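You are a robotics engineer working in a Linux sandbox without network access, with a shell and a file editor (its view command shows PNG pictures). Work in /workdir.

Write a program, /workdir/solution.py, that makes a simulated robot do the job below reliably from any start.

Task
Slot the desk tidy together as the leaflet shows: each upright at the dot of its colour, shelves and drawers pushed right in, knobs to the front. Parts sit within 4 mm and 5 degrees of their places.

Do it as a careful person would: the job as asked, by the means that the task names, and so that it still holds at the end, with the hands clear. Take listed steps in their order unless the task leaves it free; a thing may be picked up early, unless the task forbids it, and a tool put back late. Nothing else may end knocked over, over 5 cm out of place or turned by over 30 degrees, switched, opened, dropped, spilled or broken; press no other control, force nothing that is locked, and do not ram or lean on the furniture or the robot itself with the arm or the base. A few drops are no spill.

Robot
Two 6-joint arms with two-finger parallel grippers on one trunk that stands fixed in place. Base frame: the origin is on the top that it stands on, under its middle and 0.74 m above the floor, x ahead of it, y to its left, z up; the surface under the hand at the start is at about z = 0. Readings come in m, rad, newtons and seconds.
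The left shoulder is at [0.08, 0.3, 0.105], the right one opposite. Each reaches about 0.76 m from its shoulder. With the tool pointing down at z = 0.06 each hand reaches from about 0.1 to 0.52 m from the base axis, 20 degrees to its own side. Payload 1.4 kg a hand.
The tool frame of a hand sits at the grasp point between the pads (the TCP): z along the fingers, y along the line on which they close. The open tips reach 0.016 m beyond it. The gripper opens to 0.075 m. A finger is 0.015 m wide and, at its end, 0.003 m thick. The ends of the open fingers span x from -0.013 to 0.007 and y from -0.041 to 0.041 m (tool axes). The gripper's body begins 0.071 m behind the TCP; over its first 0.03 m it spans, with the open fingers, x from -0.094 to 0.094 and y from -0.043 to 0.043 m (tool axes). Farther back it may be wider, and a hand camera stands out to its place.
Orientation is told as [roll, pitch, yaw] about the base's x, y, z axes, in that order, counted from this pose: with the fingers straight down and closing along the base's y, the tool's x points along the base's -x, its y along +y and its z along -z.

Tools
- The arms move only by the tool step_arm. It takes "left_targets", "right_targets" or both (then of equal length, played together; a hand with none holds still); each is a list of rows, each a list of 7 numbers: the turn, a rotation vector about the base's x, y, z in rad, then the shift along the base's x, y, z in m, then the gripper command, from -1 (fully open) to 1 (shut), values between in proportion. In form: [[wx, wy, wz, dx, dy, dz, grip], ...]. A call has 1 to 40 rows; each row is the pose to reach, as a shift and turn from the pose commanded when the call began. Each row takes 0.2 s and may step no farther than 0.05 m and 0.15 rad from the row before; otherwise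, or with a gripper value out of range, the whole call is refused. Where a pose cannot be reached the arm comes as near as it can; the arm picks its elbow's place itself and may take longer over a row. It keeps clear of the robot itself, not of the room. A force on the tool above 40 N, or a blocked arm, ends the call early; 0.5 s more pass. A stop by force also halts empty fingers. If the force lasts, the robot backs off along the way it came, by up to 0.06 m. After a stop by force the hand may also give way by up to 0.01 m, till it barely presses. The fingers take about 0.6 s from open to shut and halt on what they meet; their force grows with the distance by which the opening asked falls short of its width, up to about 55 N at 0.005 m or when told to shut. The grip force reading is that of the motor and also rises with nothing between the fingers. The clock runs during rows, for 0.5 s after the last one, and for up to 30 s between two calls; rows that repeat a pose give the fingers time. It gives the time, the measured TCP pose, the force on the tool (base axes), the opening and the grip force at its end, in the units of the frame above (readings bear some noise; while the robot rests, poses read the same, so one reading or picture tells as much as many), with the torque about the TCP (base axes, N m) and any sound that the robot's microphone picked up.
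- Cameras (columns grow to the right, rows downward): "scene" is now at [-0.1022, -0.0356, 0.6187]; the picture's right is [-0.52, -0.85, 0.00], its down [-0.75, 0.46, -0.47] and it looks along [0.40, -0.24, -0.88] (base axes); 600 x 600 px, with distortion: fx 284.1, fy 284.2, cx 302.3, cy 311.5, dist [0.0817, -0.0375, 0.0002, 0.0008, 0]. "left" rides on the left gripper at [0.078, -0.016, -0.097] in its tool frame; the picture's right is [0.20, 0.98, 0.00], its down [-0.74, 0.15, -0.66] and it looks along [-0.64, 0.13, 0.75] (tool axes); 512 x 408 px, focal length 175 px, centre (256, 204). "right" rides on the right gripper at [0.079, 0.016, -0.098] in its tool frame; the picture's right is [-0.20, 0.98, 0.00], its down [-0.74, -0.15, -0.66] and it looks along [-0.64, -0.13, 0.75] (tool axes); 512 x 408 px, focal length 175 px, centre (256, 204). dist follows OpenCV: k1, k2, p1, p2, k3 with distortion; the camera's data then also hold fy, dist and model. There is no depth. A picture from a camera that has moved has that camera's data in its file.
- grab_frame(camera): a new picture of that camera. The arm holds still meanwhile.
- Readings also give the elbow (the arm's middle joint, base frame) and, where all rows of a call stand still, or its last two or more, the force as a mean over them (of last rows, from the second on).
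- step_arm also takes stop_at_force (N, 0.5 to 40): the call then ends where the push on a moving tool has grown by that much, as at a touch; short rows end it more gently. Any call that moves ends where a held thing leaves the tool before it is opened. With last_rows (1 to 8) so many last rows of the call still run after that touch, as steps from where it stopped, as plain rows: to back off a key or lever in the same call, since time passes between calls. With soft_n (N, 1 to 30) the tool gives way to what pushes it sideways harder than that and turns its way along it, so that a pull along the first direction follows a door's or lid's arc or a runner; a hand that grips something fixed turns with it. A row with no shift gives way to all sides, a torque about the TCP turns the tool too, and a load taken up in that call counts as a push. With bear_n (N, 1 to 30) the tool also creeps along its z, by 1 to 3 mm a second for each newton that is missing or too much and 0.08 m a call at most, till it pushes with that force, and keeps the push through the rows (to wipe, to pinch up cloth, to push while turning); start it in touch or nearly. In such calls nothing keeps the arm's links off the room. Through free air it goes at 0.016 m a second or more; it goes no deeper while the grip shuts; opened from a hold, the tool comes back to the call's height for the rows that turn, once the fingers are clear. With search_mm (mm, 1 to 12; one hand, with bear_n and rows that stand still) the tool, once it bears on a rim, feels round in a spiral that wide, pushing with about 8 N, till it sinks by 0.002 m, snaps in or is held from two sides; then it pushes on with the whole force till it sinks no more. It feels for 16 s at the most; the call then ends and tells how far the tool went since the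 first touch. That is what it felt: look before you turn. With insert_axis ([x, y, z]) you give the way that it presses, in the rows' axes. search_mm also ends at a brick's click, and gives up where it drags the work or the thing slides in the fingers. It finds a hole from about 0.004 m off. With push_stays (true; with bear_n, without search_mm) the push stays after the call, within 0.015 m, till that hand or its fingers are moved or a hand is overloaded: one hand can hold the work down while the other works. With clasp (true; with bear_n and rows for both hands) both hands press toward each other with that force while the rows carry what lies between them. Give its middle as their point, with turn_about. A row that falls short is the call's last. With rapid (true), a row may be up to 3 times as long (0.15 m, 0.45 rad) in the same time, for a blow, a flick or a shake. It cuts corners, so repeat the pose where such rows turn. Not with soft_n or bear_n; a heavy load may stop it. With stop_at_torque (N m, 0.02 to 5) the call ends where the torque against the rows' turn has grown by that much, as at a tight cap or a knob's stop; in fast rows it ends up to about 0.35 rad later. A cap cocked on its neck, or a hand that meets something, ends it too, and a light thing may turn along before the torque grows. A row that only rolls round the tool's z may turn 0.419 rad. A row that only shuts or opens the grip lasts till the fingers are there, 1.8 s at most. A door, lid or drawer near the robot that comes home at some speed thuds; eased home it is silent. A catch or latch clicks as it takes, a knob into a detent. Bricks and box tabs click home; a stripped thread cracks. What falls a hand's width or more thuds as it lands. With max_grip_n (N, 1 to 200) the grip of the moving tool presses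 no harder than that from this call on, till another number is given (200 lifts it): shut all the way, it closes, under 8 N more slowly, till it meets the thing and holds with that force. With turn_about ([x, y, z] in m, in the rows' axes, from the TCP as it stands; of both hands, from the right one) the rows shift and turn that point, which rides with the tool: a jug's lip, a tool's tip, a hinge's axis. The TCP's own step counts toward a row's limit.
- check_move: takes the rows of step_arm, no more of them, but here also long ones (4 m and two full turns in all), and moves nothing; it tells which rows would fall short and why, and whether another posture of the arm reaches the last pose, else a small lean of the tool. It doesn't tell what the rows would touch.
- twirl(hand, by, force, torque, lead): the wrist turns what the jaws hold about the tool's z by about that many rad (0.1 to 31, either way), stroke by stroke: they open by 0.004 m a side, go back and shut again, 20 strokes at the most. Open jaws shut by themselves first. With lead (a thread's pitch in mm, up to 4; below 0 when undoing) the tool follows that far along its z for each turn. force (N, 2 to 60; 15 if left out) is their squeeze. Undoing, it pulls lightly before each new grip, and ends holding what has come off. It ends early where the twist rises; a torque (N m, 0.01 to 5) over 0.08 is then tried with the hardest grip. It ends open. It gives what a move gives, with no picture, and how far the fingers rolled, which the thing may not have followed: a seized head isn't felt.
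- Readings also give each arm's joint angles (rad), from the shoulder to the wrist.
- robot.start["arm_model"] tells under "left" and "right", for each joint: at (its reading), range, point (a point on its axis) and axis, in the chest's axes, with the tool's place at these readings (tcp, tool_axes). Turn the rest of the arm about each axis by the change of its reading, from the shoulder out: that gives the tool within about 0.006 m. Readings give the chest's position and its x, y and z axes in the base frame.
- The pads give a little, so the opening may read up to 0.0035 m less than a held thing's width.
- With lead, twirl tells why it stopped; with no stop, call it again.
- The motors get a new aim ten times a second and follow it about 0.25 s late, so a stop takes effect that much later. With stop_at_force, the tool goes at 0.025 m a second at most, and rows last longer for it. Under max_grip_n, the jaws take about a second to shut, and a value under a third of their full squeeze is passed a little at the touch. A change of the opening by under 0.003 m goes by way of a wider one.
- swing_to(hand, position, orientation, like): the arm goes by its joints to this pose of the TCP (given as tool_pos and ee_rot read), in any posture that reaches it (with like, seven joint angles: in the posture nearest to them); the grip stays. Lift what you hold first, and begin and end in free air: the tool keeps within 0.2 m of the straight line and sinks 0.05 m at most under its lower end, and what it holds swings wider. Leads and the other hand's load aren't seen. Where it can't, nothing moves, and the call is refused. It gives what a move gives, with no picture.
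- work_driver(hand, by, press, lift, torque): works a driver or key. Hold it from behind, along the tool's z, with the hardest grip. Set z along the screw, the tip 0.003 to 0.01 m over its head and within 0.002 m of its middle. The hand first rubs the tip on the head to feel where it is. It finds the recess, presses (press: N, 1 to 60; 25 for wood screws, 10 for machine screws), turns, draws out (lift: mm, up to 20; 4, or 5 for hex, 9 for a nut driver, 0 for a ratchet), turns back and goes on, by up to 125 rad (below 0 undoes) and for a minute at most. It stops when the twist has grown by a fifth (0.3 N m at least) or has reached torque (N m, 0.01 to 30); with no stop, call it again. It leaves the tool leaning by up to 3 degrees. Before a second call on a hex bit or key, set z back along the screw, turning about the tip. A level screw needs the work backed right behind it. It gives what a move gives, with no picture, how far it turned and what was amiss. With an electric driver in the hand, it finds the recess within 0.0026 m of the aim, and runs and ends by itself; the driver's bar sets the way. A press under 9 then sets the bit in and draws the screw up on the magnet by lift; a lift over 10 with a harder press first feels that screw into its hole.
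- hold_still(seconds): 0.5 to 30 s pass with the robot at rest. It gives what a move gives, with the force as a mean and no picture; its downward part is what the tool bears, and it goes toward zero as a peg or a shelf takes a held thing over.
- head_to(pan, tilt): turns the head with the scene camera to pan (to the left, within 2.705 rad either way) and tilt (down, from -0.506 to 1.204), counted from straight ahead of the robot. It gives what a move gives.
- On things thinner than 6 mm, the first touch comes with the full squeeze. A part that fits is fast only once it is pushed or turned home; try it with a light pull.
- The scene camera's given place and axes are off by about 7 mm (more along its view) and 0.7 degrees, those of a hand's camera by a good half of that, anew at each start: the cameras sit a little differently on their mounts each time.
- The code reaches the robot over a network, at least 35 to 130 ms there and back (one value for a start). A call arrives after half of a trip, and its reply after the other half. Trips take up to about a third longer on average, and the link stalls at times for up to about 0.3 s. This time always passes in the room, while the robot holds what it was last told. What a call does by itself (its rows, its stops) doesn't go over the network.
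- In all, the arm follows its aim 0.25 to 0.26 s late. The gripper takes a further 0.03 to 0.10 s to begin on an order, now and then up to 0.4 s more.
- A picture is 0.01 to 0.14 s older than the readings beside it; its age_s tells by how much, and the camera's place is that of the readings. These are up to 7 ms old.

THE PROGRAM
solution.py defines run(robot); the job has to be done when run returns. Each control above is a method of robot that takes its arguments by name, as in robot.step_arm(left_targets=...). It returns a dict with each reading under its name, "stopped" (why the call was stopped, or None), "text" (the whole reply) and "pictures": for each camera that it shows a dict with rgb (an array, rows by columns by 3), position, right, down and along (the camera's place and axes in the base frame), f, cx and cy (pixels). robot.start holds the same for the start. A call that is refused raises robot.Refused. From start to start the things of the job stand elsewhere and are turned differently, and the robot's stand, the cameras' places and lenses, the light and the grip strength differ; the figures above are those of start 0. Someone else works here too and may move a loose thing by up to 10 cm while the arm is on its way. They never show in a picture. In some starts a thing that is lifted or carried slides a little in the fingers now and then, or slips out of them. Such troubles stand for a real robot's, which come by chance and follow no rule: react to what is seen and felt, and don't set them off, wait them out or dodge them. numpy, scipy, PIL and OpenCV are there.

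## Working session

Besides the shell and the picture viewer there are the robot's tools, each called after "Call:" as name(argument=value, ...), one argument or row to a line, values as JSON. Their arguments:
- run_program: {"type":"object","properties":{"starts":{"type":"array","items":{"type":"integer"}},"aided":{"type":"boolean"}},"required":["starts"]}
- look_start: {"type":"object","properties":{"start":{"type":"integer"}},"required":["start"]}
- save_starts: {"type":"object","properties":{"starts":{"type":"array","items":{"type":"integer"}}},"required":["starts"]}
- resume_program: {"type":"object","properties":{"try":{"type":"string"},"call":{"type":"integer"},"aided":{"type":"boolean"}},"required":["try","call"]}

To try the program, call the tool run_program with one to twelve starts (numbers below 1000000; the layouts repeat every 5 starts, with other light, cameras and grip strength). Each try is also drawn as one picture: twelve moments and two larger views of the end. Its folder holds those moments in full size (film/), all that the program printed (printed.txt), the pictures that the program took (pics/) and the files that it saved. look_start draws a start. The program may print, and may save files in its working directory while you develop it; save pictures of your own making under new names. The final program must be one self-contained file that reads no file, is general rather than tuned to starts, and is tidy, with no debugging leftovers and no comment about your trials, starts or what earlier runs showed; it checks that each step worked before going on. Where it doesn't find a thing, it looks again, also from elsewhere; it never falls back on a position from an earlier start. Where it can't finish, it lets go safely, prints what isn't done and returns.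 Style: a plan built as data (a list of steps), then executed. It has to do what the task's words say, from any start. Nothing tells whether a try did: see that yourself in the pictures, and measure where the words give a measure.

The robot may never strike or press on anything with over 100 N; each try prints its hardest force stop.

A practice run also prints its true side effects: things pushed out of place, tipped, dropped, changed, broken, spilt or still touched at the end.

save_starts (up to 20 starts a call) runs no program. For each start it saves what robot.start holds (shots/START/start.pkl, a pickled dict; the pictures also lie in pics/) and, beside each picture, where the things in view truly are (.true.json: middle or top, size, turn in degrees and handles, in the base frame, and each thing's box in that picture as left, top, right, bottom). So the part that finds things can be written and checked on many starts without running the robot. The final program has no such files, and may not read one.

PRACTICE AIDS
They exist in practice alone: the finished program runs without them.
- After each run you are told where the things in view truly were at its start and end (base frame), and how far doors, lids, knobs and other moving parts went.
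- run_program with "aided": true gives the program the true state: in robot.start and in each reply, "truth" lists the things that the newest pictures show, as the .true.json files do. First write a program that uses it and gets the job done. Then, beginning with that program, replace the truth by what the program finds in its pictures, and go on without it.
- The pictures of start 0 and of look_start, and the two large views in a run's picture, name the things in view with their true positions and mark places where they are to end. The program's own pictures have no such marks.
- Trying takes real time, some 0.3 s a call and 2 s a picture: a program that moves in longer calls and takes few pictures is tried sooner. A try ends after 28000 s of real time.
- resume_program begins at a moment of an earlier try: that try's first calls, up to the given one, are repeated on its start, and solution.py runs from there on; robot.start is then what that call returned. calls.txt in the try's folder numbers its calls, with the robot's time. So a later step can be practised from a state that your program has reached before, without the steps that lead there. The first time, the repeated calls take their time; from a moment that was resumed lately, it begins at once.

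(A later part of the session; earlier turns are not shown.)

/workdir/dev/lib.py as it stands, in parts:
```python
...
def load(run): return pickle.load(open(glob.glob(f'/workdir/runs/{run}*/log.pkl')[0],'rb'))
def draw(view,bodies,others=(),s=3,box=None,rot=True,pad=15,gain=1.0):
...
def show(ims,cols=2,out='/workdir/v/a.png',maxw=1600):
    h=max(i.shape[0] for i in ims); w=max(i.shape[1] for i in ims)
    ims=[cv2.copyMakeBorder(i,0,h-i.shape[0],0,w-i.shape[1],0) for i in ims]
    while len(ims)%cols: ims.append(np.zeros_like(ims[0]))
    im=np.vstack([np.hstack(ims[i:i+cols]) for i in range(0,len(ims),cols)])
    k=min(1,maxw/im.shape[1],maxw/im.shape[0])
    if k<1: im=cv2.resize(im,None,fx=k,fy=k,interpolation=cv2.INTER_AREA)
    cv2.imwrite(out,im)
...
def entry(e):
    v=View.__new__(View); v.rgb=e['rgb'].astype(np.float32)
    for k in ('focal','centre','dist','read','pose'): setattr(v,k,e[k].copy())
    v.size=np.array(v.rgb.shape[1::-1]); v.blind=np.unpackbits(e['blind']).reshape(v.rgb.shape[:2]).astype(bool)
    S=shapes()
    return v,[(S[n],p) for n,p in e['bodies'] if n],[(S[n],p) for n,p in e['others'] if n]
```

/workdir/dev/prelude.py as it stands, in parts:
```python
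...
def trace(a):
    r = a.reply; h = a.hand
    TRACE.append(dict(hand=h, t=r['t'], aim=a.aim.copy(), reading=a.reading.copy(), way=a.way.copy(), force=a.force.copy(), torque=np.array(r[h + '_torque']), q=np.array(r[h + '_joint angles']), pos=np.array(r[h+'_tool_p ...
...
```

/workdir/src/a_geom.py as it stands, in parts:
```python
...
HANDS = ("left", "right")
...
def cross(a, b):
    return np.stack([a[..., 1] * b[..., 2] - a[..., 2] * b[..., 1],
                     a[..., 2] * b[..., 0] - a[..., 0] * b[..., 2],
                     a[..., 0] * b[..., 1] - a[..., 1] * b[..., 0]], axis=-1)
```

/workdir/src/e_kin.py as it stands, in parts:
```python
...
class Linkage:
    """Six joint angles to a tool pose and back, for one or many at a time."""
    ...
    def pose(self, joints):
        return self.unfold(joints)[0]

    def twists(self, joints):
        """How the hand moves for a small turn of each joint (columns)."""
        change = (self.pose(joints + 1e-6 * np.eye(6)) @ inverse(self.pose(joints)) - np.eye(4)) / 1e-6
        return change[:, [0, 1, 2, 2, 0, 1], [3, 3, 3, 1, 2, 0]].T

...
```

View /workdir/runs/013_start3/film.png

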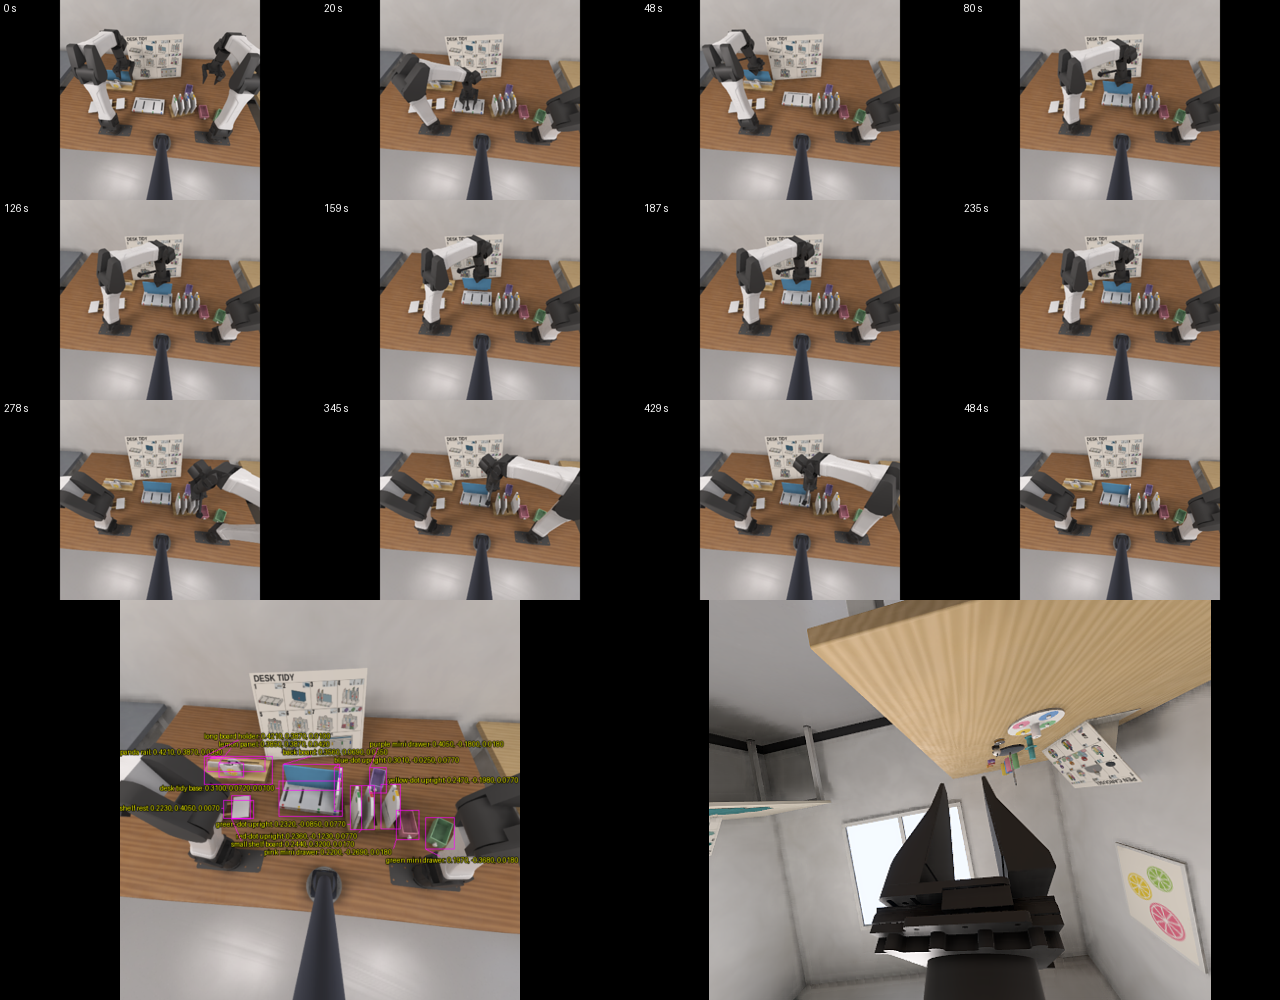

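```bash
cd /workdir; cat > dev/m7.py <<'E'
exec(open('/workdir/dev/lib.py').read())
import matplotlib; matplotlib.use('Agg'); import matplotlib.pyplot as plt
E
python3 -c "import matplotlib" ; cat > dev/m7.py <<'E'
exec(open('/workdir/dev/lib.py').read())
for run in ('013_start3','013_start2'):
  T=pickle.load(open(f'/workdir/runs/{run}/trace.pkl','rb'))
  for h in HANDS:
    L=Linkage(h); E=[];Q=[];W=[];D=[];tt=[]
    for e in T:
        if e['hand']!=h: continue
        J=L.twists(e['reading']); p=L.pose(e['reading'])[:3,3]
        tau=np.r_[e['force'],e['torque']+cross(p,e['force'])]@J
        E.append(e['aim']-e['reading']); Q.append(tau); W.append(e['way']); D.append(e['reading']-e['q'][[0,1,3,4,5,6]]); tt.append(e['t'])
    E=np.array(E);Q=np.array(Q);W=np.array(W);D=np.array(D);tt=np.array(tt)
    if len(E)<20: continue
    print(run,h,len(E),'q-reading diff',D.mean(0)*1e3,D.std(0)*1e3)
    dE=np.diff(E,axis=0); dQ=np.diff(Q,axis=0)
    for j in range(6):
        k=np.median((dQ[:,j]/dE[:,j])[np.abs(dE[:,j])>np.percentile(np.abs(dE[:,j]),60)])
        print(j,'k',round(k,1),'resid',np.median(np.abs(dQ[:,j]-k*dE[:,j])).round(3))
    if run=='013_start3' and h=='right':
        for t,e,q,w in zip(tt,E,Q,W): print(round(t,1),np.round(e*1e3),np.round(-q,2),w.astype(int))
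E
python3 dev/m7.py | cut -c1-170
```

```text
013_start3 left 103 q-reading diff [ 0.06  0.06  0.22 -0.33  0.16  0.16] [0.73 0.98 1.32 1.24 0.79 0.83]
0 k -24.7 resid 0.26
1 k -15.5 resid 0.933
2 k -49.6 resid 0.548
3 k 9.0 resid 0.615
4 k -6.4 resid 0.144
5 k -6.1 resid 0.079
013_start3 right 90 q-reading diff [-0.05  0.04  0.15 -0.07 -0.05  0.01] [0.67 1.01 1.21 1.07 0.85 0.96]
0 k -34.7 resid 0.322
1 k -4.5 resid 0.925
2 k -62.2 resid 0.434
3 k 6.1 resid 0.573
4 k -5.7 resid 0.121
5 k -4.3 resid 0.086
7.0 [-10. -18.  19. -23.   6.  -8.] [-0.18  0.23  0.88  0.57  0.09 -0.03] [-1 -1  1 -1  1 -1]
254.4 [ -4. -12.   8. -17.   8.  -6.] [ 0.2  -0.   -0.09 -0.09 -0.12  0.01] [-1 -1  1 -1  1 -1]
263.2 [ 31. -26.  14.  21.  39.  21.] [ 0.25  0.45  1.21  0.73 -0.18  0.01] [ 1 -1  1  1  1  1]
264.2 [ 28. -26.  13.  18.  38.  20.] [ 0.1   0.14  0.51  0.38 -0.06 -0.02] [ 1 -1  1  1  1  1]
266.0 [ 22. -27.  15.  14.  31.  15.] [ 0.08  0.17  0.52  0.35 -0.08  0.02] [ 1 -1  1  1  1  1]
267.6 [ 17. -31.  17.  -6.  42.  30.] [-0.41  0.23  0.89  0.54  0.28 -0.09] [-1 -1  1 -1  1  1]
268.6 [ 18. -30.  17.  -4.  44.  26.] [-0.34  0.18  0.69  0.39  0.23 -0.05] [-1 -1  1 -1  1  1]
270.0 [ 13. -28.  16.  -3.  22.   3.] [-0.29  0.19  0.47  0.24  0.22 -0.09] [-1 -1  1 -1 -1 -1]
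273.4 [ 19. -27.  13.  -1.  22.   6.] [-0.21  0.41  1.3   0.69  0.1  -0.11] [-1 -1  1 -1 -1 -1]
275.0 [ 20. -27.  12.   2.  26.   8.] [-0.21  0.39  0.84  0.37  0.15 -0.12] [-1 -1  1 -1 -1 -1]
278.4 [ 21.  -9. -23.  16.  27.   7.] [ 0.14 -0.53 -1.24 -0.5  -0.04  0.06] [-1  1 -1  1 -1 -1]
292.9 [ 19.   0. -15.  12.  18.  19.] [ 0.13 -0.9  -1.73 -1.04 -0.01  0.15] [ 1  1 -1  1 -1  1]
295.0 [ 20.  -2. -12. -19.  17.  -4.] [ 0.3  -0.69 -1.09 -0.64 -0.04  0.04] [ 1  1 -1 -1 -1 -1]
296.2 [ 12. -35.  20. -18.  18.  -3.] [-0.11 -0.03  0.83  0.78  0.01 -0.1 ] [-1 -1  1 -1 -1 -1]
297.2 [ 21. -40.  22. -19.  20.  -2.] [-0.16  0.01  0.97  0.92  0.03 -0.16] [ 1 -1  1 -1 -1 -1]
298.2 [ 14. -31.  11. -10.  40.  19.] [-0.21 -0.21  0.47  0.58  0.11 -0.07] [-1 -1  1 -1  1  1]
317.0 [ -53.   80. -224.  208.  -73.  -22.] [ 1.38  2.17  1.4  -0.27 -0.91  0.42] [-1 -1  1 -1  1  1]
318.2 [ -53.   80. -223.  207.  -74.  -23.] [ 1.45  2.26  1.44 -0.33 -0.96  0.44] [-1 -1  1 -1  1  1]
320.3 [-11. -30. -42.   2.  29. -53.] [ 0.89 -0.89 -1.4  -0.59 -0.49  0.03] [ 0 -1 -1  1  0  0]
322.7 [-21. -15. -45.  14.   4. -65.] [ 0.8   0.25 -0.93 -0.86 -0.61 -0.01] [-1  1 -1  1 -1 -1]
324.2 [ -5. -43. -18.   2.  23. -17.] [ 0.66  0.74  1.08  0.69 -0.76  0.02] [ 1 -1 -1  1  1  1]
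325.4 [-21. -74. -24. -29.  35. -61.] [ 0.07 -0.47  0.28  0.67 -0.16 -0.25] [-1 -1 -1 -1  1 -1]
326.6 [-23. -50. -31. -38.  65. -50.] [-0.02 -0.09  0.42  0.44 -0.02 -0.12] [-1 -1 -1 -1  1 -1]
344.8 [ -34.   44. -195.  117.   54.  -42.] [ 0.11  2.33  1.91  0.11 -0.12  0.09] [-1 -1 -1 -1  1 -1]
346.0 [ -36.   44. -195.  117.   51.  -44.] [ 0.64  2.63  2.2   0.13 -0.36  0.12] [-1 -1 -1 -1  1 -1]
348.0 [ -5.  -6. -50.  27.   0.  -9.] [ 0.21 -0.47 -1.27 -0.79 -0.14  0.15] [ 0  1 -1  1  0  0]
349.8 [-16.   8. -46.  17.  37.  -5.] [-0.15  0.65 -0.11 -0.59  0.17  0.13] [-1  1 -1  1  1  1]
351.0 [ -1. -15.   4. -14.  38. -18.] [ 0.06  2.62  2.88  0.8  -0.03 -0.06] [ 1 -1  1 -1  1 -1]
352.1 [-11. -17. -27. -15.  63. -24.] [-0.47  1.37  1.38  0.28  0.36 -0.07] [-1 -1 -1 -1  1 -1]
353.1 [-11. -18. -37.  -2.  59. -30.] [-0.34  0.08  0.37  0.28  0.3  -0.07] [-1 -1 -1 -1  1 -1]
360.9 [-23. -48. -55.  28.  44. -25.] [-0.09  1.2   0.83  0.05 -0.15 -0.  ] [-1 -1 -1 -1  1 -1]
362.1 [-22. -48. -54.  27.  47. -25.] [-0.1   0.27  0.2   0.05 -0.03 -0.05] [-1 -1 -1 -1  1 -1]
364.2 [  1.  12. -23.  13.   1.  -2.] [ 0.24 -0.84 -1.6  -0.94 -0.    0.13] [ 0  1 -1  1  0  0]
365.6 [ -5. -29. -16.  12. -12.  11.] [-0.17 -0.54 -0.45 -0.05  0.08  0.03] [-1 -1 -1  1 -1  1]
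367.0 [  7.  13. -23.  11.  20.   6.] [ 0.27 -0.82 -1.44 -0.81  0.04  0.12] [ 1  1 -1  1  1  1]
368.0 [  6.  10. -21.   9.  17. -15.] [ 0.18 -0.95 -1.61 -0.86  0.15  0.06] [ 1  1 -1  1  1 -1]
370.0 [  5.  16.  18. -17.  -9.  -4.] [ 0.09  1.75  1.58  0.15 -0.16  0.05] [ 1  1  1 -1 -1 -1]
372.4 [ 17.  19. -15. -36. -53.  33.] [ 1.18  0.38 -0.5  -0.87 -0.71  0.36] [ 1  1 -1 -1 -1  1]
374.5 [  1.  28. -14.   2. -66.   5.] [ 0.51  0.4  -0.44 -0.76 -0.36  0.19] [-1  1 -1  1 -1 -1]
377.7 [ -5. -17.  19.   5. -25.   4.] [-0.01  1.    1.44  0.71 -0.2  -0.06] [-1 -1  1 -1  1 -1]
379.7 [ -7.  25.  33.   7.  -7. -10.] [-0.83  3.31  3.08  0.73  0.02 -0.2 ] [-1  1  1 -1  1 -1]
381.7 [ -5.   5. -16.   6.  13. -14.] [-0.32 -0.54 -1.4  -0.92  0.26  0.06] [-1  1 -1  1  1 -1]
382.9 [ -5. -20. -18.   9.  -8.   8.] [ 0.19 -0.96 -1.08 -0.37 -0.05  0.05] [-1 -1 -1  1 -1  1]
384.3 [  7.   6. -18.   9.  21.  10.] [ 0.66 -0.77 -1.7  -1.09 -0.16  0.22] [ 1  1 -1  1  1  1]
386.3 [  4.  16.  16. -12.  -6.   9.] [-0.02  2.01  2.02  0.38 -0.13  0.02] [ 1  1  1 -1 -1  1]
388.8 [ 20.  19. -17. -36. -53.  39.] [ 1.28  0.25 -1.01 -1.3  -0.73  0.45] [ 1  1 -1 -1 -1  1]
390.8 [  5.  26. -12.  -0. -65.  10.] [ 0.45  0.62 -0.48 -0.97 -0.37  0.22] [-1  1 -1  1 -1 -1]
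394.0 [ -5. -18.  18.   1. -26.  -1.] [-0.52  0.64  1.35  0.87  0.02 -0.09] [-1 -1  1 -1  1 -1]
396.0 [ -9.  19.  38.  -2. -10. -15.] [-0.69  3.32  2.95  0.6  -0.08 -0.16] [-1  1  1 -1  1 -1]
398.0 [ -3.   6. -26.  16.  14. -10.] [ 0.07 -0.49 -1.27 -0.86  0.11  0.08] [-1  1 -1  1  1 -1]
399.4 [ -6. -27. -21.   6. -11.  -9.] [ 0.04 -0.54 -0.6  -0.16  0.01 -0.02] [-1 -1 -1  1 -1 -1]
400.8 [  8.  12. -27.  14.  27.  11.] [ 0.23 -1.01 -1.59 -0.79  0.13  0.09] [ 1  1 -1  1  1  1]
402.1 [  5.   7. -20.   3.  27.   5.] [ 0.06 -0.63 -1.37 -0.86  0.17  0.12] [ 1  1 -1  1  1  1]
404.1 [ -4.  14.  15. -22.   1.   8.] [-0.06  0.96  0.47 -0.32  0.01  0.08] [-1  1  1 -1 -1  1]
406.5 [ 13.  17. -16. -37. -40.  30.] [ 1.13  0.13 -1.13 -1.29 -0.61  0.38] [ 1  1 -1 -1 -1  1]
408.5 [  2.  21. -10.  -4. -49.   3.] [ 0.52 -0.08 -0.95 -0.92 -0.31  0.2 ] [-1  1 -1  1 -1 -1]
411.7 [ -7. -17.  15.   5. -12.   1.] [-0.42  0.69  1.53  1.05  0.02 -0.11] [-1 -1  1 -1  1 -1]
413.7 [-12.  20.  34.   3.   5. -15.] [-0.93  3.17  3.06  0.81  0.09 -0.2 ] [-1  1  1 -1  1 -1]
415.9 [ -4.   8. -28.  16.  19. -10.] [ 0.24 -0.99 -1.57 -0.78  0.09  0.07] [-1  1 -1  1  1 -1]
417.3 [ -4. -22. -24.  10.  -5.  11.] [ 0.15 -0.8  -1.01 -0.39 -0.01  0.07] [-1 -1 -1  1 -1  1]
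418.8 [  4.  10. -26.   7.  33. -11.] [ 0.64 -0.86 -1.73 -1.04 -0.02  0.12] [ 1  1 -1  1  1 -1]
419.8 [ -3.  10. -23.   2.  38.  10.] [-0.1  -0.73 -1.65 -1.13  0.28  0.14] [-1  1 -1  1  1  1]
421.8 [  4.  16.  13. -21.  14.   8.] [-0.08  1.24  0.79 -0.22  0.04  0.09] [ 1  1  1 -1 -1  1]
424.2 [ 15.  19. -20. -46. -40.  36.] [ 0.85 -0.01 -1.28 -1.4  -0.5   0.41] [ 1  1 -1 -1 -1  1]
426.2 [ -4.  28. -13.  -8. -50.   0.] [ 0.55  0.63 -0.51 -0.94 -0.45  0.17] [-1  1 -1  1 -1 -1]
429.4 [-13.   9.  31. -19. -12.  -1.] [-0.83  2.47  2.34  0.46  0.08 -0.04] [-1 -1  1 -1  1 -1]
431.4 [-17.  47.  51. -21.   8. -11.] [-1.14  4.79  3.85  0.21  0.36 -0.08] [-1  1  1 -1  1 -1]
433.4 [ -3.   6. -21.  -2.  23.  -9.] [-0.32 -0.99 -1.97 -1.23  0.37  0.11] [-1  1 -1  1  1 -1]
434.6 [-8. 11.  9.  2. -1.  6.] [-0.07  0.25  0.29  0.13  0.01  0.  ] [-1  1  1  1 -1  1]
436.1 [  7.  21. -37.  21.  29.  14.] [ 0.25 -0.69 -1.39 -0.85  0.1   0.15] [ 1  1 -1  1  1  1]
437.1 [ -2.  14. -27.  16.  -2.  10.] [ 0.38 -0.76 -1.56 -0.91  0.01  0.14] [-1  1 -1  1 -1  1]
438.1 [  7. -16.   6. -13. -10. -11.] [ 0.18  0.31  0.66  0.4  -0.18 -0.06] [ 1 -1  1 -1 -1 -1]
440.1 [ -3.  11.  20. -16. -17.   9.] [-0.42  1.91  1.85  0.3   0.07 -0.03] [-1  1  1 -1 -1  1]
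442.6 [  6.  17. -12. -28. -39.  21.] [ 0.31  0.51 -0.12 -0.6  -0.27  0.22] [ 1  1 -1 -1 -1  1]
444.6 [ -9.  31. -13.  12. -53.  -9.] [ 0.18  1.03 -0.05 -0.73 -0.37  0.13] [-1  1 -1  1 -1 -1]
447.8 [-11.   5.  40.  -6.  -7.  -4.] [-0.48  2.18  2.45  0.82 -0.01 -0.1 ] [-1 -1  1 -1  1 -1]
449.8 [-16.  46.  55.  -2.   8. -15.] [-1.26  4.92  4.21  0.61  0.16 -0.12] [-1  1  1 -1  1 -1]
452.0 [ -4.  10. -25.  12.   8. -10.] [ 0.17 -0.8  -1.54 -0.92  0.06  0.13] [-1  1 -1  1  1 -1]
453.4 [ -5.  10. -19. -14.  12. -16.] [ 0.15 -0.37 -0.95 -0.7   0.01  0.09] [-1  1 -1 -1  1 -1]
454.9 [  6.  15. -26.  16.  22.  12.] [ 0.44 -0.61 -1.47 -0.98 -0.06  0.12] [ 1  1 -1  1  1  1]
455.9 [  6.  11. -20.   8.  22.   8.] [ 0.11 -0.51 -1.46 -1.06  0.07  0.2 ] [ 1  1 -1  1  1  1]
457.9 [  4.  16.  21. -19.  -5.  10.] [-0.04  1.65  1.53  0.18 -0.06  0.05] [ 1  1  1 -1 -1  1]
460.3 [ 15.  23. -15. -40. -50.  35.] [ 0.96  0.1  -1.17 -1.34 -0.56  0.45] [ 1  1 -1 -1 -1  1]
462.3 [  2.  15. -20.   4. -57.  -2.] [ 0.38 -0.67 -1.44 -0.91 -0.27  0.17] [-1  1 -1  1 -1 -1]
465.5 [ -7. -17.  26.  -6. -21.  -1.] [-0.42  1.5   1.93  0.82 -0.07 -0.09] [-1 -1  1 -1  1 -1]
467.5 [-11.  25.  39.  -4.  -4. -17.] [-1.29  3.62  3.36  0.76  0.14 -0.15] [-1  1  1 -1  1 -1]
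469.9 [-13.  26.  41.  -4.  -5. -18.] [-0.19 -0.06  0.    0.03  0.07 -0.02] [-1  1  1 -1  1 -1]
472.5 [   8.   45. -177.  121.    1.    4.] [-0.13 -0.52 -0.99 -0.53  0.18  0.  ] [ 0  1 -1  1  0  0]
481.5 [ 24. -24. -68.  70.   8.   0.] [-0.05  0.53  1.02  0.5   0.05 -0.07] [-1 -1  1 -1 -1 -1]
483.9 [  4. -35. -57.  73.   2.  -4.] [-0.36  0.54  1.08  0.57  0.18 -0.1 ] [-1 -1  1 -1 -1 -1]
013_start2 left 111 q-reading diff [ 0.01 -0.08  0.1  -0.14 -0.12 -0.04] [0.7  0.97 1.43 1.15 0.95 0.9 ]
0 k -23.8 resid 0.274
1 k -18.4 resid 0.967
2 k -64.9 resid 0.509
3 k 9.0 resid 0.575
4 k -6.9 resid 0.118
5 k -4.4 resid 0.087Traceback (most recent call last):
  File "<string>", line 1, in <module>
    import matplotlib
ModuleNotFoundError: No module named 'matplotlib'
/workdir/dev/m7.py:16: RuntimeWarning: divide by zero encountered in divide
  k=np.median((dQ[:,j]/dE[:,j])[np.abs(dE[:,j])>np.percentile(np.abs(dE[:,j]),60)])
```

```bash
cd /workdir; grep -v "settle" runs/013_start2/printed.txt | cut -c1-200
```

```text
layout 2 [{'name': 'desk tidy base', 'centre': [0.248, 0.089, 0.01], 'size': [0.222, 0.116, 0.02], 'yaw': -84.0, 'tilt': 0, 'foot_top_z': [0.0, 0.02]}, {'name': 'red-dot upright', 'centre': [0.199, -0
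left True [ 4.94 -1.69  3.94 -0.04  0.19 -0.06]
right True [ 2.84 -0.72  3.03  0.22  0.06  0.04]
travel right 2 [-1.5  -0.35  1.9   0.7   1.57  0.  ]
leeway 0.46209649645796613
travel left 3 [0.73 0.17 1.9  1.07 1.57 0.84]
sight base 0.91 693 [ 1.24 -1.06  0.75 -0.48 -0.1   2.35] [ 0.2  -0.62  0.53  0.38  0.19  0.3 ]
  offsets [ 0.13  0.04  0.03 -0.29  0.4  -0.15] seen [248.58  87.62   0.09  -0.04   0.01 -81.93]
sight base 0.91 662 [-0.53  1.03 -0.21 -0.08  0.04  0.13] [ 0.17  0.1   0.09  0.12  0.21 -0.  ]
  offsets [ 0.25  0.    0.04 -0.31  0.42 -0.15] seen [249.19  87.93  -0.1   -0.02   0.04 -81.91]
sight base 0.91 631 [ 1.05 -0.08 -0.31 -0.08  0.03  0.01] [ 0.01 -0.13  0.02  0.07  0.24 -0.21]
  offsets [ 0.22 -0.06  0.09 -0.32  0.44 -0.17] seen [249.32  87.11  -0.18  -0.03   0.05 -81.89]
grasp err [ 1.64  0.05  2.35 -0.08  0.27 -0.26] opening 0.0633 [-0.4 -1.1  5.2]
lifted [-0.6 -0.4 -5.3] [ 0.31  1.66  9.75 -0.92  0.78  0.17] None
down [ 3.2 -0.8  5.4] [311.74  47.8    0.08  -0.06   0.01 -90.16]
sight base 0.91 704 [ 1.45  1.48  1.2   0.01  0.03 -0.01] [ 0.27 -0.06  0.63  0.32 -0.51 -0.52]
  offsets [ 0.21 -0.01  0.1  -0.39  0.43 -0.2 ] seen [311.63  48.44   0.79   0.02   0.01 -90.03]
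leeway 0.07191650710384723
travel left 3 [-0.1   0.39  1.19  1.46  1.44 -1.74]
sight long holder 0.69 441 [-2.11  0.1  -0.56 -0.5   0.34  2.45] [ 0.72 -0.11  0.18  1.89  0.4   0.05]
  offsets [ 0.24 -0.02  0.07 -0.48  0.29 -0.22] seen [417.27 365.25  -0.38  -0.07   0.44 -91.61]
sight long holder 0.71 434 [ 1.01 -0.39  0.06 -0.46  0.46 -0.33] [-0.22 -0.13  0.    2.22  0.12 -0.87]
  offsets [ 0.08 -0.04  0.06 -0.58  0.12 -0.3 ] seen [417.55 364.43   0.06   0.01   0.49 -91.86]
sight long holder 0.74 374 [-0.59 -0.56 -0.74 -0.58  0.43  0.28] [ 0.11 -0.04  0.19  2.16  0.58 -0.51]
  offsets [ 0.01 -0.11  0.06 -0.66 -0.05 -0.48] seen [417.82 364.84  -0.49  -0.07   0.53 -91.7 ]
grasp err [ 0.   -0.15  4.77  0.79  0.05  0.29] opening 0.0055 [-0.7 -0.8  3.7]
lifted [-0.3 -0.4 -2.4] [ 1.95 -0.96  7.52 -0.69  0.19 -0.35] None
travel left 3 [ 0.74  0.5   1.13  1.41  1.47 -0.83]
sight base 0.91 329 [ 2.15  0.98  0.86  0.11 -0.69 -0.08] [ 0.09 -0.07  0.45 -1.9   0.92  0.11]
  offsets [ 0.02 -0.09  0.13 -0.55  0.09 -0.58] seen [312.38  47.62   0.55  -0.31  -0.43 -90.19]
sight base 0.92 336 [ 0.44 -0.15  0.64 -0.09 -0.46 -0.1 ] [-0.05 -0.    0.78 -1.15  0.8   0.33]
  offsets [ 0.05 -0.06  0.13 -0.51  0.22 -0.61] seen [312.31  47.75   0.44  -0.29  -0.2  -90.35]
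== case back board s 0 0 0
    hover [-2.32 -1.9  15.61  0.35  0.09 -0.21] F [ 3.31 -1.68  0.59]  66.7
t: 79.0

    search [ 0.29  2.47  7.58 -1.   -0.61  0.5 ] F [ 0.8  -0.21  3.4 ] stopped in row 3 (left hand): it sank and bears again, or is held from two sides; the commanded pose is now the measured one 79.0
    still [ 0.29  2.47  7.78 -1.   -0.61  0.5 ] F [ 1.81 -1.3   1.79]  80.2
    out [-0.92  4.45 22.58 -0.83 -0.95  0.42] F [-3.22  3.   -2.69]  82.2
sight base 0.92 277 [-1.7   1.14  0.29 -0.1  -0.41  0.25] [ 0.27  0.11  0.72 -0.99  0.94  0.73]
  offsets [ 0.16 -0.03  0.11 -0.46  0.35 -0.6 ] seen [313.25  49.63   0.2   -0.27  -0.17 -90.18]
== case back board s 2 2 0
    hover [ 2.99  1.31 18.64 -0.27  0.15 -0.09] F [-2.8   0.89  0.3 ]  86.3
t: 101.6

    search [ 7.07  2.62 -0.6  -2.42 -0.79  1.93] F [-0.91  0.48  3.9 ] stopped in row 3 (left hand): it sank and bears again, or is held from two sides; the commanded pose is now the measured one 101.
    still [ 7.06  3.02 -0.4  -2.41 -0.85  1.93] F [-1.21  1.69  0.41]  102.8
    out [ 5.65  4.87 15.05 -1.83 -1.41  1.79] F [-3.6   2.11 -3.69]  104.9
sight base 0.93 275 [-2.44  6.73  0.06 -0.02 -0.35  1.31] [ 1.56 -0.07  0.64 -0.6   1.    0.82]
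  offsets [ 0.36 -0.07  0.17 -0.42  0.44 -0.6 ] seen [319.03  51.88   0.05  -0.18  -0.18 -89.07]
== case back board s -2 -2 0.7
    hover [-1.82 -0.98 15.61  0.05 -0.35  0.85] F [ 2.67 -1.85  0.59]  109.3
t: 126.2

    search [-0.12  2.88  8.57 -0.9  -0.77  0.3 ] F [0.21 0.69 0.6 ] stopped in row 3 (left hand): it sank and bears again, or is held from two sides; the commanded pose is now the measured one 126.2
    still [-0.21  3.09  8.77 -0.9  -0.77  0.3 ] F [-1.08  1.12  0.4 ]  127.4
    out [-0.97  4.2  25.57 -0.73 -1.    0.39] F [-2.35  2.85 -3.39]  129.4
sight base 0.92 277 [ 0.07  0.53  0.24 -0.09 -0.25  0.01] [ 0.11  0.02  0.51 -0.59  0.53  0.19]
  offsets [ 0.4  -0.07  0.18 -0.4   0.53 -0.6 ] seen [319.56  52.08   0.18  -0.17  -0.09 -89.08]
== case back board o 0 0 0
    hover [-2.34 -2.62 22.04  3.78  1.87  0.59] F [-3.19  1.05  1.8 ]  133.7
    touch [-0.89 -5.78 19.21  3.97  2.69  0.93] F [ 0.47 -1.23  6.8 ]  135.7
    slide [ 3.22 -3.24 10.74  4.56  2.29  0.67] F [-2.31 -0.77  1.1 ]  138.0
    level [ 1.64 -2.99  8.29  3.81  0.77  0.46] F [ 0.39 -0.42  5.7 ]  140.0
    wiggle [ 0.37 -3.32  6.79  0.64  1.    0.15] F [ 2.79 -0.37  7.8 ]  143.2
    home [-1.04 -4.49  5.79  0.75  1.18  0.19] F [ 2.1   0.82 15.  ]  145.1
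    out [-1.34 -9.79 18.71  1.41  1.82  0.47] F [-3.15  3.26 -2.69]  147.1
sight base 0.92 280 [ 1.13 -0.01  0.35 -0.09 -0.17  0.06] [ 0.01 -0.15  0.48 -0.36  0.29 -0.08]
  offsets [ 0.4  -0.07  0.2  -0.41  0.59 -0.61] seen [319.71  51.22   0.26  -0.13  -0.05 -89.04]
== case back board o 2 2 0
    hover [ 0.63 -0.4  17.74  4.36  1.78  1.01] F [ 3.86 -2.27  1.2 ]  151.6
    touch [-0.66 -3.47 12.45  4.36  2.16  0.42] F [ 3.26 -2.16  2.4 ]  153.6
    slide [ 9.77  3.5  14.22  3.46  2.24  0.68] F [-4.86  1.99 -3.3 ]  155.9
    level [ 7.18  9.07 10.69  2.45 -0.76  0.2 ] F [-1.91 -0.47 -0.8 ]  157.9
    wiggle [ 6.59  7.36  3.62 -0.73 -1.03 -0.04] F [ 3.93 -4.17  2.7 ]  161.1
    home [ 5.82  3.19 -1.7  -0.74 -0.62  0.08] F [ 3.55 -2.87  7.4 ]  163.1
    out [-0.68  5.71 16.76  0.17 -0.84  0.18] F [-2.05  2.84 -2.5 ]  165.1
sight base 0.91 282 [-2.44  5.77  0.23  0.05 -0.2  -0.03] [ 1.13  0.62  0.42 -0.37  0.49  0.42]
  offsets [ 0.53 -0.09  0.24 -0.39  0.64 -0.55] seen [324.73  53.56   0.17  -0.07  -0.13 -89.12]
== case back board o -2 -2 0
    hover [-3.64 -2.89 17.57  4.24  1.57  1.03] F [-4.55  3.38 -3.09]  169.6
    touch [-3.74 -9.02 16.89  4.11  2.36  0.61] F [ 0.1  -0.11  3.5 ]  171.6
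    slide [ 6.26 -2.67 16.83  3.15  2.16  1.07] F [-4.69  0.67 -0.3 ]  173.9
    level [ 3.17  3.14 11.74  2.43 -0.68  0.29] F [-1.02 -1.39  2.8 ]  175.9
    wiggle [ 2.29  2.13 -0.56  0.05 -1.1   0.01] F [ 3.37 -1.96  2.99]  179.0
    home [ 0.49  1.27 -1.98  0.16 -0.93  0.22] F [ 3.18 -1.67  9.39]  181.0
    out [-0.98 -1.18 16.91  0.38 -0.58  0.07] F [-2.66  2.85 -3.29]  183.0
sight base 0.92 281 [-2.08  3.04  0.25 -0.   -0.16  0.3 ] [ 0.65  0.25  0.41 -0.31  0.36  0.5 ]
  offsets [ 0.61 -0.08  0.26 -0.38  0.69 -0.53] seen [327.37  55.56   0.18  -0.08  -0.09 -88.89]
== case back board o 2 -2 1
    hover [ 1.82 -5.79 21.52  3.77  2.3   1.86] F [ 2.37 -1.65  1.2 ]  187.3
    touch [ -0.92 -10.89  14.87   4.28   2.58   1.24] F [ 0.39 -0.71  3.7 ]  189.2
    slide [ 7.99 -4.53 14.12  3.61  2.44  1.36] F [-4.31 -0.41 -1.4 ]  191.6
    level [ 5.91 -0.14  9.71  3.    0.24  1.03] F [-1.56  2.12  4.3 ]  193.6
    wiggle [ 5.62 -0.01  9.89 -0.57 -0.06  0.71] F [ 3.47 -1.48  7.1 ]  196.7
    home [ 3.85  3.32  5.5  -0.39 -0.79  1.09] F [ 3.21  0.41 13.5 ]  198.7
    out [-0.33  1.31 22.78  0.12 -0.73  0.9 ] F [-3.85  2.58 -3.09]  200.9
sight base 0.92 280 [-0.7   5.96 -0.07  0.05 -0.17  0.55] [ 1.28  0.16  0.25 -0.27  0.55  0.19]
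  offsets [ 0.72 -0.13  0.33 -0.36  0.72 -0.52] seen [332.63  56.32  -0.04  -0.06  -0.12 -88.43]
== case back board o -2 2 -1
    hover [-3.15 -1.69 23.44  3.87  2.04 -0.01] F [ 1.75 -1.75  2.5 ]  205.0
    touch [ -4.   -14.1   15.15   4.33   4.34  -0.18] F [ 2.11 -3.68  8.69]  207.0
    slide [ 3.62 -5.61 10.12  3.92  3.17 -0.34] F [-4.19  0.42  0.  ]  209.3
    level [ 1.97 -0.84  7.46  3.22  1.03 -0.55] F [0.83 0.87 6.  ]  211.3
    wiggle [ 1.74  1.72  5.8  -0.39  0.61 -0.89] F [ 1.29 -0.75  7.4 ]  214.4
    home [ 0.29  0.08  4.6  -0.45  0.79 -0.76] F [ 2.28 -0.99 15.3 ]  216.4
    out [-0.07 -0.38 14.59 -0.12  0.68 -0.59] F [-2.3   3.77 -3.09]  218.4
sight base 0.9 338 [-0.93  0.52 -0.76 -0.06  0.02 -0.82] [-0.06  0.57 -0.15 -0.06  0.44 -0.03]
  offsets [ 0.72 -0.16  0.31 -0.34  0.74 -0.45] seen [333.11  57.21  -0.53  -0.02   0.04 -89.19]
== case back board o 0 0 0
    hover [-1.58 -5.11 19.85  3.88  2.08  0.68] F [ 0.69 -0.61 -2.7 ]  222.9
    touch [ 0.56 -6.27 14.21  4.14  2.61  0.84] F [ 1.89 -0.43  2.2 ]  224.9
    slide [ 5.48 -1.49 13.99  3.86  2.61  1.23] F [-3.41 -0.55 -0.7 ]  227.2
    level [ 2.56  3.18  8.67  3.26 -0.34  0.81] F [ 1.09 -0.82 -0.1 ]  229.2
    wiggle [2.72 1.58 7.28 0.06 0.24 0.59] F [ 3.47 -2.05  5.4 ]  232.4
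    home [1.12 1.02 5.87 0.06 0.36 0.77] F [ 1.52  1.78 10.6 ]  234.3
travel left 2 [-1.5  -0.35  1.9   0.7   1.57  0.  ]
leeway 0.14277197262862762
travel right 5 [ 0.95 -0.43  1.9   1.39  1.91  0.86]
sight short holder 0.39 1392 [-21.58  -0.55   4.75   0.18   3.33  -1.02] [ 0.07  1.67  1.49  1.66  1.55 -0.03]
sight short holder 0.39 1389 [-21.34  -0.58   4.76   0.15   3.2   -1.02] [ 0.02  0.55  1.91  1.57  1.65 -0.07]
TROUBLE not seen ['t: 247.7\nleft_tool_pos: [0.0819, 0.6237, 0.2329]\nleft_ee_rot: [-0.047, -0.864, 1.546]\nleft_contact_force: [0.8, 2.4, 3.1]\nleft_mean force: [0.55, 1.82, 2.32]\nleft_torque: [-0.0
```

```bash
cd /workdir; cat > dev/m8.py <<'E'
exec(open('/workdir/dev/lib.py').read())
ims=[]
for run in sys.argv[1:]:
    for e in load(run):
        if e['tag']!='held': continue
        v,b,o=entry(e); print(run,e['bodies'][0][0])
        ims.append(draw(v,b,o,s=2,box=[30,0,482,300]))
show(ims,3,maxw=2000)
E
python3 dev/m8.py 013_start2 013_start3
```

```text
013_start2 back board
013_start2 back board
013_start2 back board
013_start3 back board
013_start3 back board
013_start3 back board
013_start3 blue upright
013_start3 blue upright
013_start3 blue upright
```

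View /workdir/v/a.png

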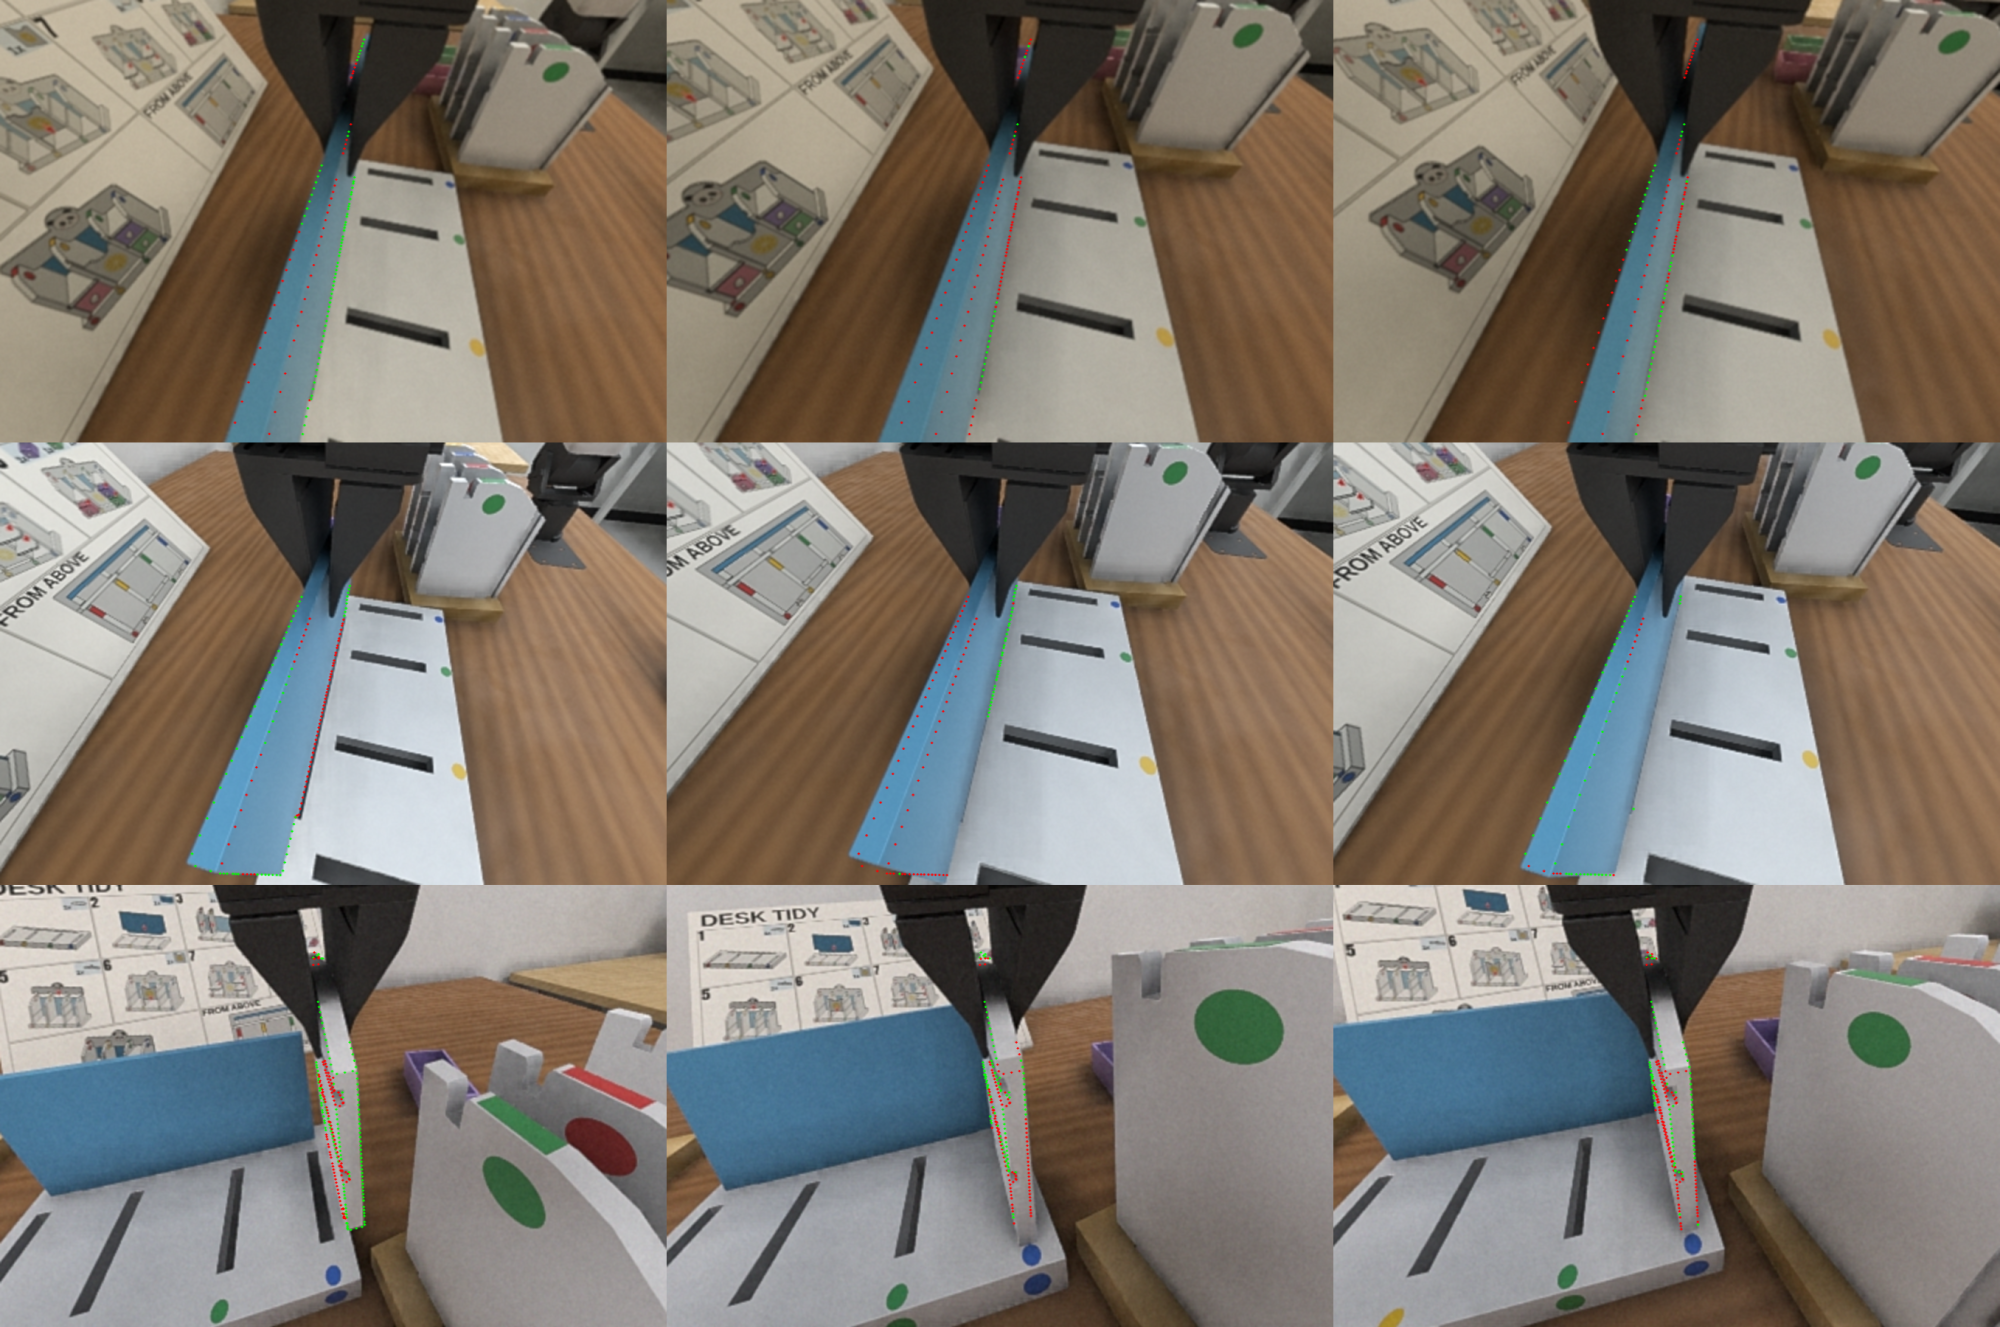

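```bash
cd /workdir; ls runs/013_start2/film runs/013_start2/pics | head -70; cat dev/zoom.py | head -40; cat dev/mont.py
```

```text
runs/013_start2/film:
00_0s.png
01_13s.png
02_31s.png
03_48s.png
04_79s.png
05_102s.png
06_134s.png
07_152s.png
08_179s.png
09_201s.png
10_247s.png
11_260s.png

runs/013_start2/pics:
000_left.json
000_left.png
000_right.json
000_right.png
000_scene.json
000_scene.png
006_left.json
006_left.png
010_left.json
010_left.png
016_left.json
016_left.png
024_left.json
024_left.png
028_left.json
028_left.png
033_left.json
033_left.png
041_left.json
041_left.png
045_left.json
045_left.png
047_left.json
047_left.png
054_left.json
054_left.png
057_left.json
057_left.png
067_left.json
067_left.png
077_left.json
077_left.png
090_left.json
090_left.png
103_left.json
103_left.png
116_left.json
116_left.png
129_left.json
129_left.png
141_left.json
141_left.png
151_left.json
151_left.png
160_right.json
160_right.png
161_right.json
161_right.png
import cv2,numpy as np
def zoom(im,box,s,grid=10,rot=False,gain=1.0):
    """crop with pixel-coordinate ticks (pixel centres are integers)"""
    if isinstance(im,str): im=cv2.imread(im)
    x0,y0,x1,y1=box
    c=cv2.resize(im[y0:y1,x0:x1],None,fx=s,fy=s,interpolation=cv2.INTER_CUBIC)
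    c=np.clip(c*gain,0,255).astype(np.uint8)
    for x in range((x0+grid-1)//grid*grid,x1,grid):
        X=int((x-x0+.5)*s); cv2.line(c,(X,0),(X,6),(0,0,255),1)
        if x%(2*grid)==0: cv2.putText(c,str(x),(X-10,17),0,0.35,(0,0,255),1)
    for y in range((y0+grid-1)//grid*grid,y1,grid):
        Y=int((y-y0+.5)*s); cv2.line(c,(0,Y),(6,Y),(0,0,255),1)
        if y%(2*grid)==0: cv2.putText(c,str(y),(8,Y+4),0,0.35,(0,0,255),1)
    return c
def quad(im,P,it=3,w=4):
    """refine a quadrilateral on the strongest edges"""
    g=cv2.GaussianBlur(im.astype(np.float32),(0,0),0.7); P=np.array(P,float)
    for _ in range(it):
        Ls=[]
        for a,b in zip(P,np.roll(P,-1,0)):
            t=np.linspace(.08,.92,40)[:,None]; p=a+(b-a)*t; d=(b-a)/np.linalg.norm(b-a); n=np.array([-d[1],d[0]])
            o=np.arange(-w,w+.01,.125); S=(p[:,None]+o[None,:,None]*n).astype(np.float32)
            v=cv2.remap(g,S[...,0],S[...,1],cv2.INTER_CUBIC); e=np.linalg.norm(v[:,8:]-v[:,:-8],axis=2)
            q=p+o[4:-4][e.argmax(1)][:,None]*n
            vx,vy,x,y=cv2.fitLine(q.astype(np.float32),cv2.DIST_WELSCH,0.5,.01,.01).ravel()
            Ls.append(np.cross([x,y,1],[x+vx,y+vy,1]))
        P=np.array([np.cross(Ls[i-1],Ls[i]) for i in range(len(P))]); P=P[:,:2]/P[:,2:]
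    return P
def ticks(c,x0,y0,s,step=10,flipy=True):
    h,w=c.shape[:2]
    for k in range(-300,300,1):
        X=int(round((k-x0)*s)); Y=int(round((y0-k)*s))
        L=10 if k%step==0 else 6 if k%5==0 else 3
        if 0<=X<w:
            cv2.line(c,(X,0),(X,L),(0,0,255),1)
            if k%step==0: cv2.putText(c,str(k),(X-10,22),0,0.35,(0,0,255),1)
        if 0<=Y<h:
            cv2.line(c,(0,Y),(L,Y),(0,0,255),1)
            if k%step==0: cv2.putText(c,str(k),(12,Y+4),0,0.35,(0,0,255),1)
    return c
import sys,cv2,numpy as np
def mont(files,out,cols=3,scale=1.0,rot=True,crop=None):
    ims=[]
    for f in files:
        im=cv2.imread(f) if isinstance(f,str) else f
        if crop: im=im[crop[1]:crop[3],crop[0]:crop[2]]
        if rot: im=im[::-1,::-1]
        im=cv2.resize(im,None,fx=scale,fy=scale,interpolation=cv2.INTER_CUBIC)
        if isinstance(f,str): cv2.putText(im,f.split('/')[-1][:-4],(4,14),0,0.45,(0,255,255),1)
        ims.append(im)
    h=max(i.shape[0] for i in ims); w=max(i.shape[1] for i in ims)
    ims=[cv2.copyMakeBorder(i,0,h-i.shape[0],0,w-i.shape[1],0) for i in ims]
    while len(ims)%cols: ims.append(np.zeros_like(ims[0]))
    cv2.imwrite(out,np.vstack([np.hstack(ims[i:i+cols]) for i in range(0,len(ims),cols)]))
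if __name__=='__main__':
    import glob
    run=glob.glob('/workdir/runs/'+sys.argv[1]+'*')[0]; cols=int(sys.argv[2]); sc=float(sys.argv[3])
    fs=[glob.glob(f'{run}/pics/{n}*.png')[0] for n in sys.argv[4:]]
    mont(fs,'/workdir/v/a.png',cols,sc)
```

```bash
cd /workdir; cat > dev/m9.py <<'E'
exec(open('/workdir/dev/lib.py').read())
L=load('013_start2'); es=[e for e in L if e['tag']=='sight']
ims=[]
for e in (es[-1],es[6],es[4]):
    v,b,o=entry(e); b=[(s,e['motion']@p) for s,p in b]
    ims.append(draw(v,b,o,s=2,box=[0,0,512,408]))
f=cv2.imread('/workdir/runs/013_start2/film/11_260s.png'); print(f.shape)
ims.append(cv2.resize(f[170:374,150:406],None,fx=4,fy=4,interpolation=cv2.INTER_CUBIC))
show(ims,2,maxw=2000)
E
python3 dev/m9.py
```

```text
(400, 640, 3)
```

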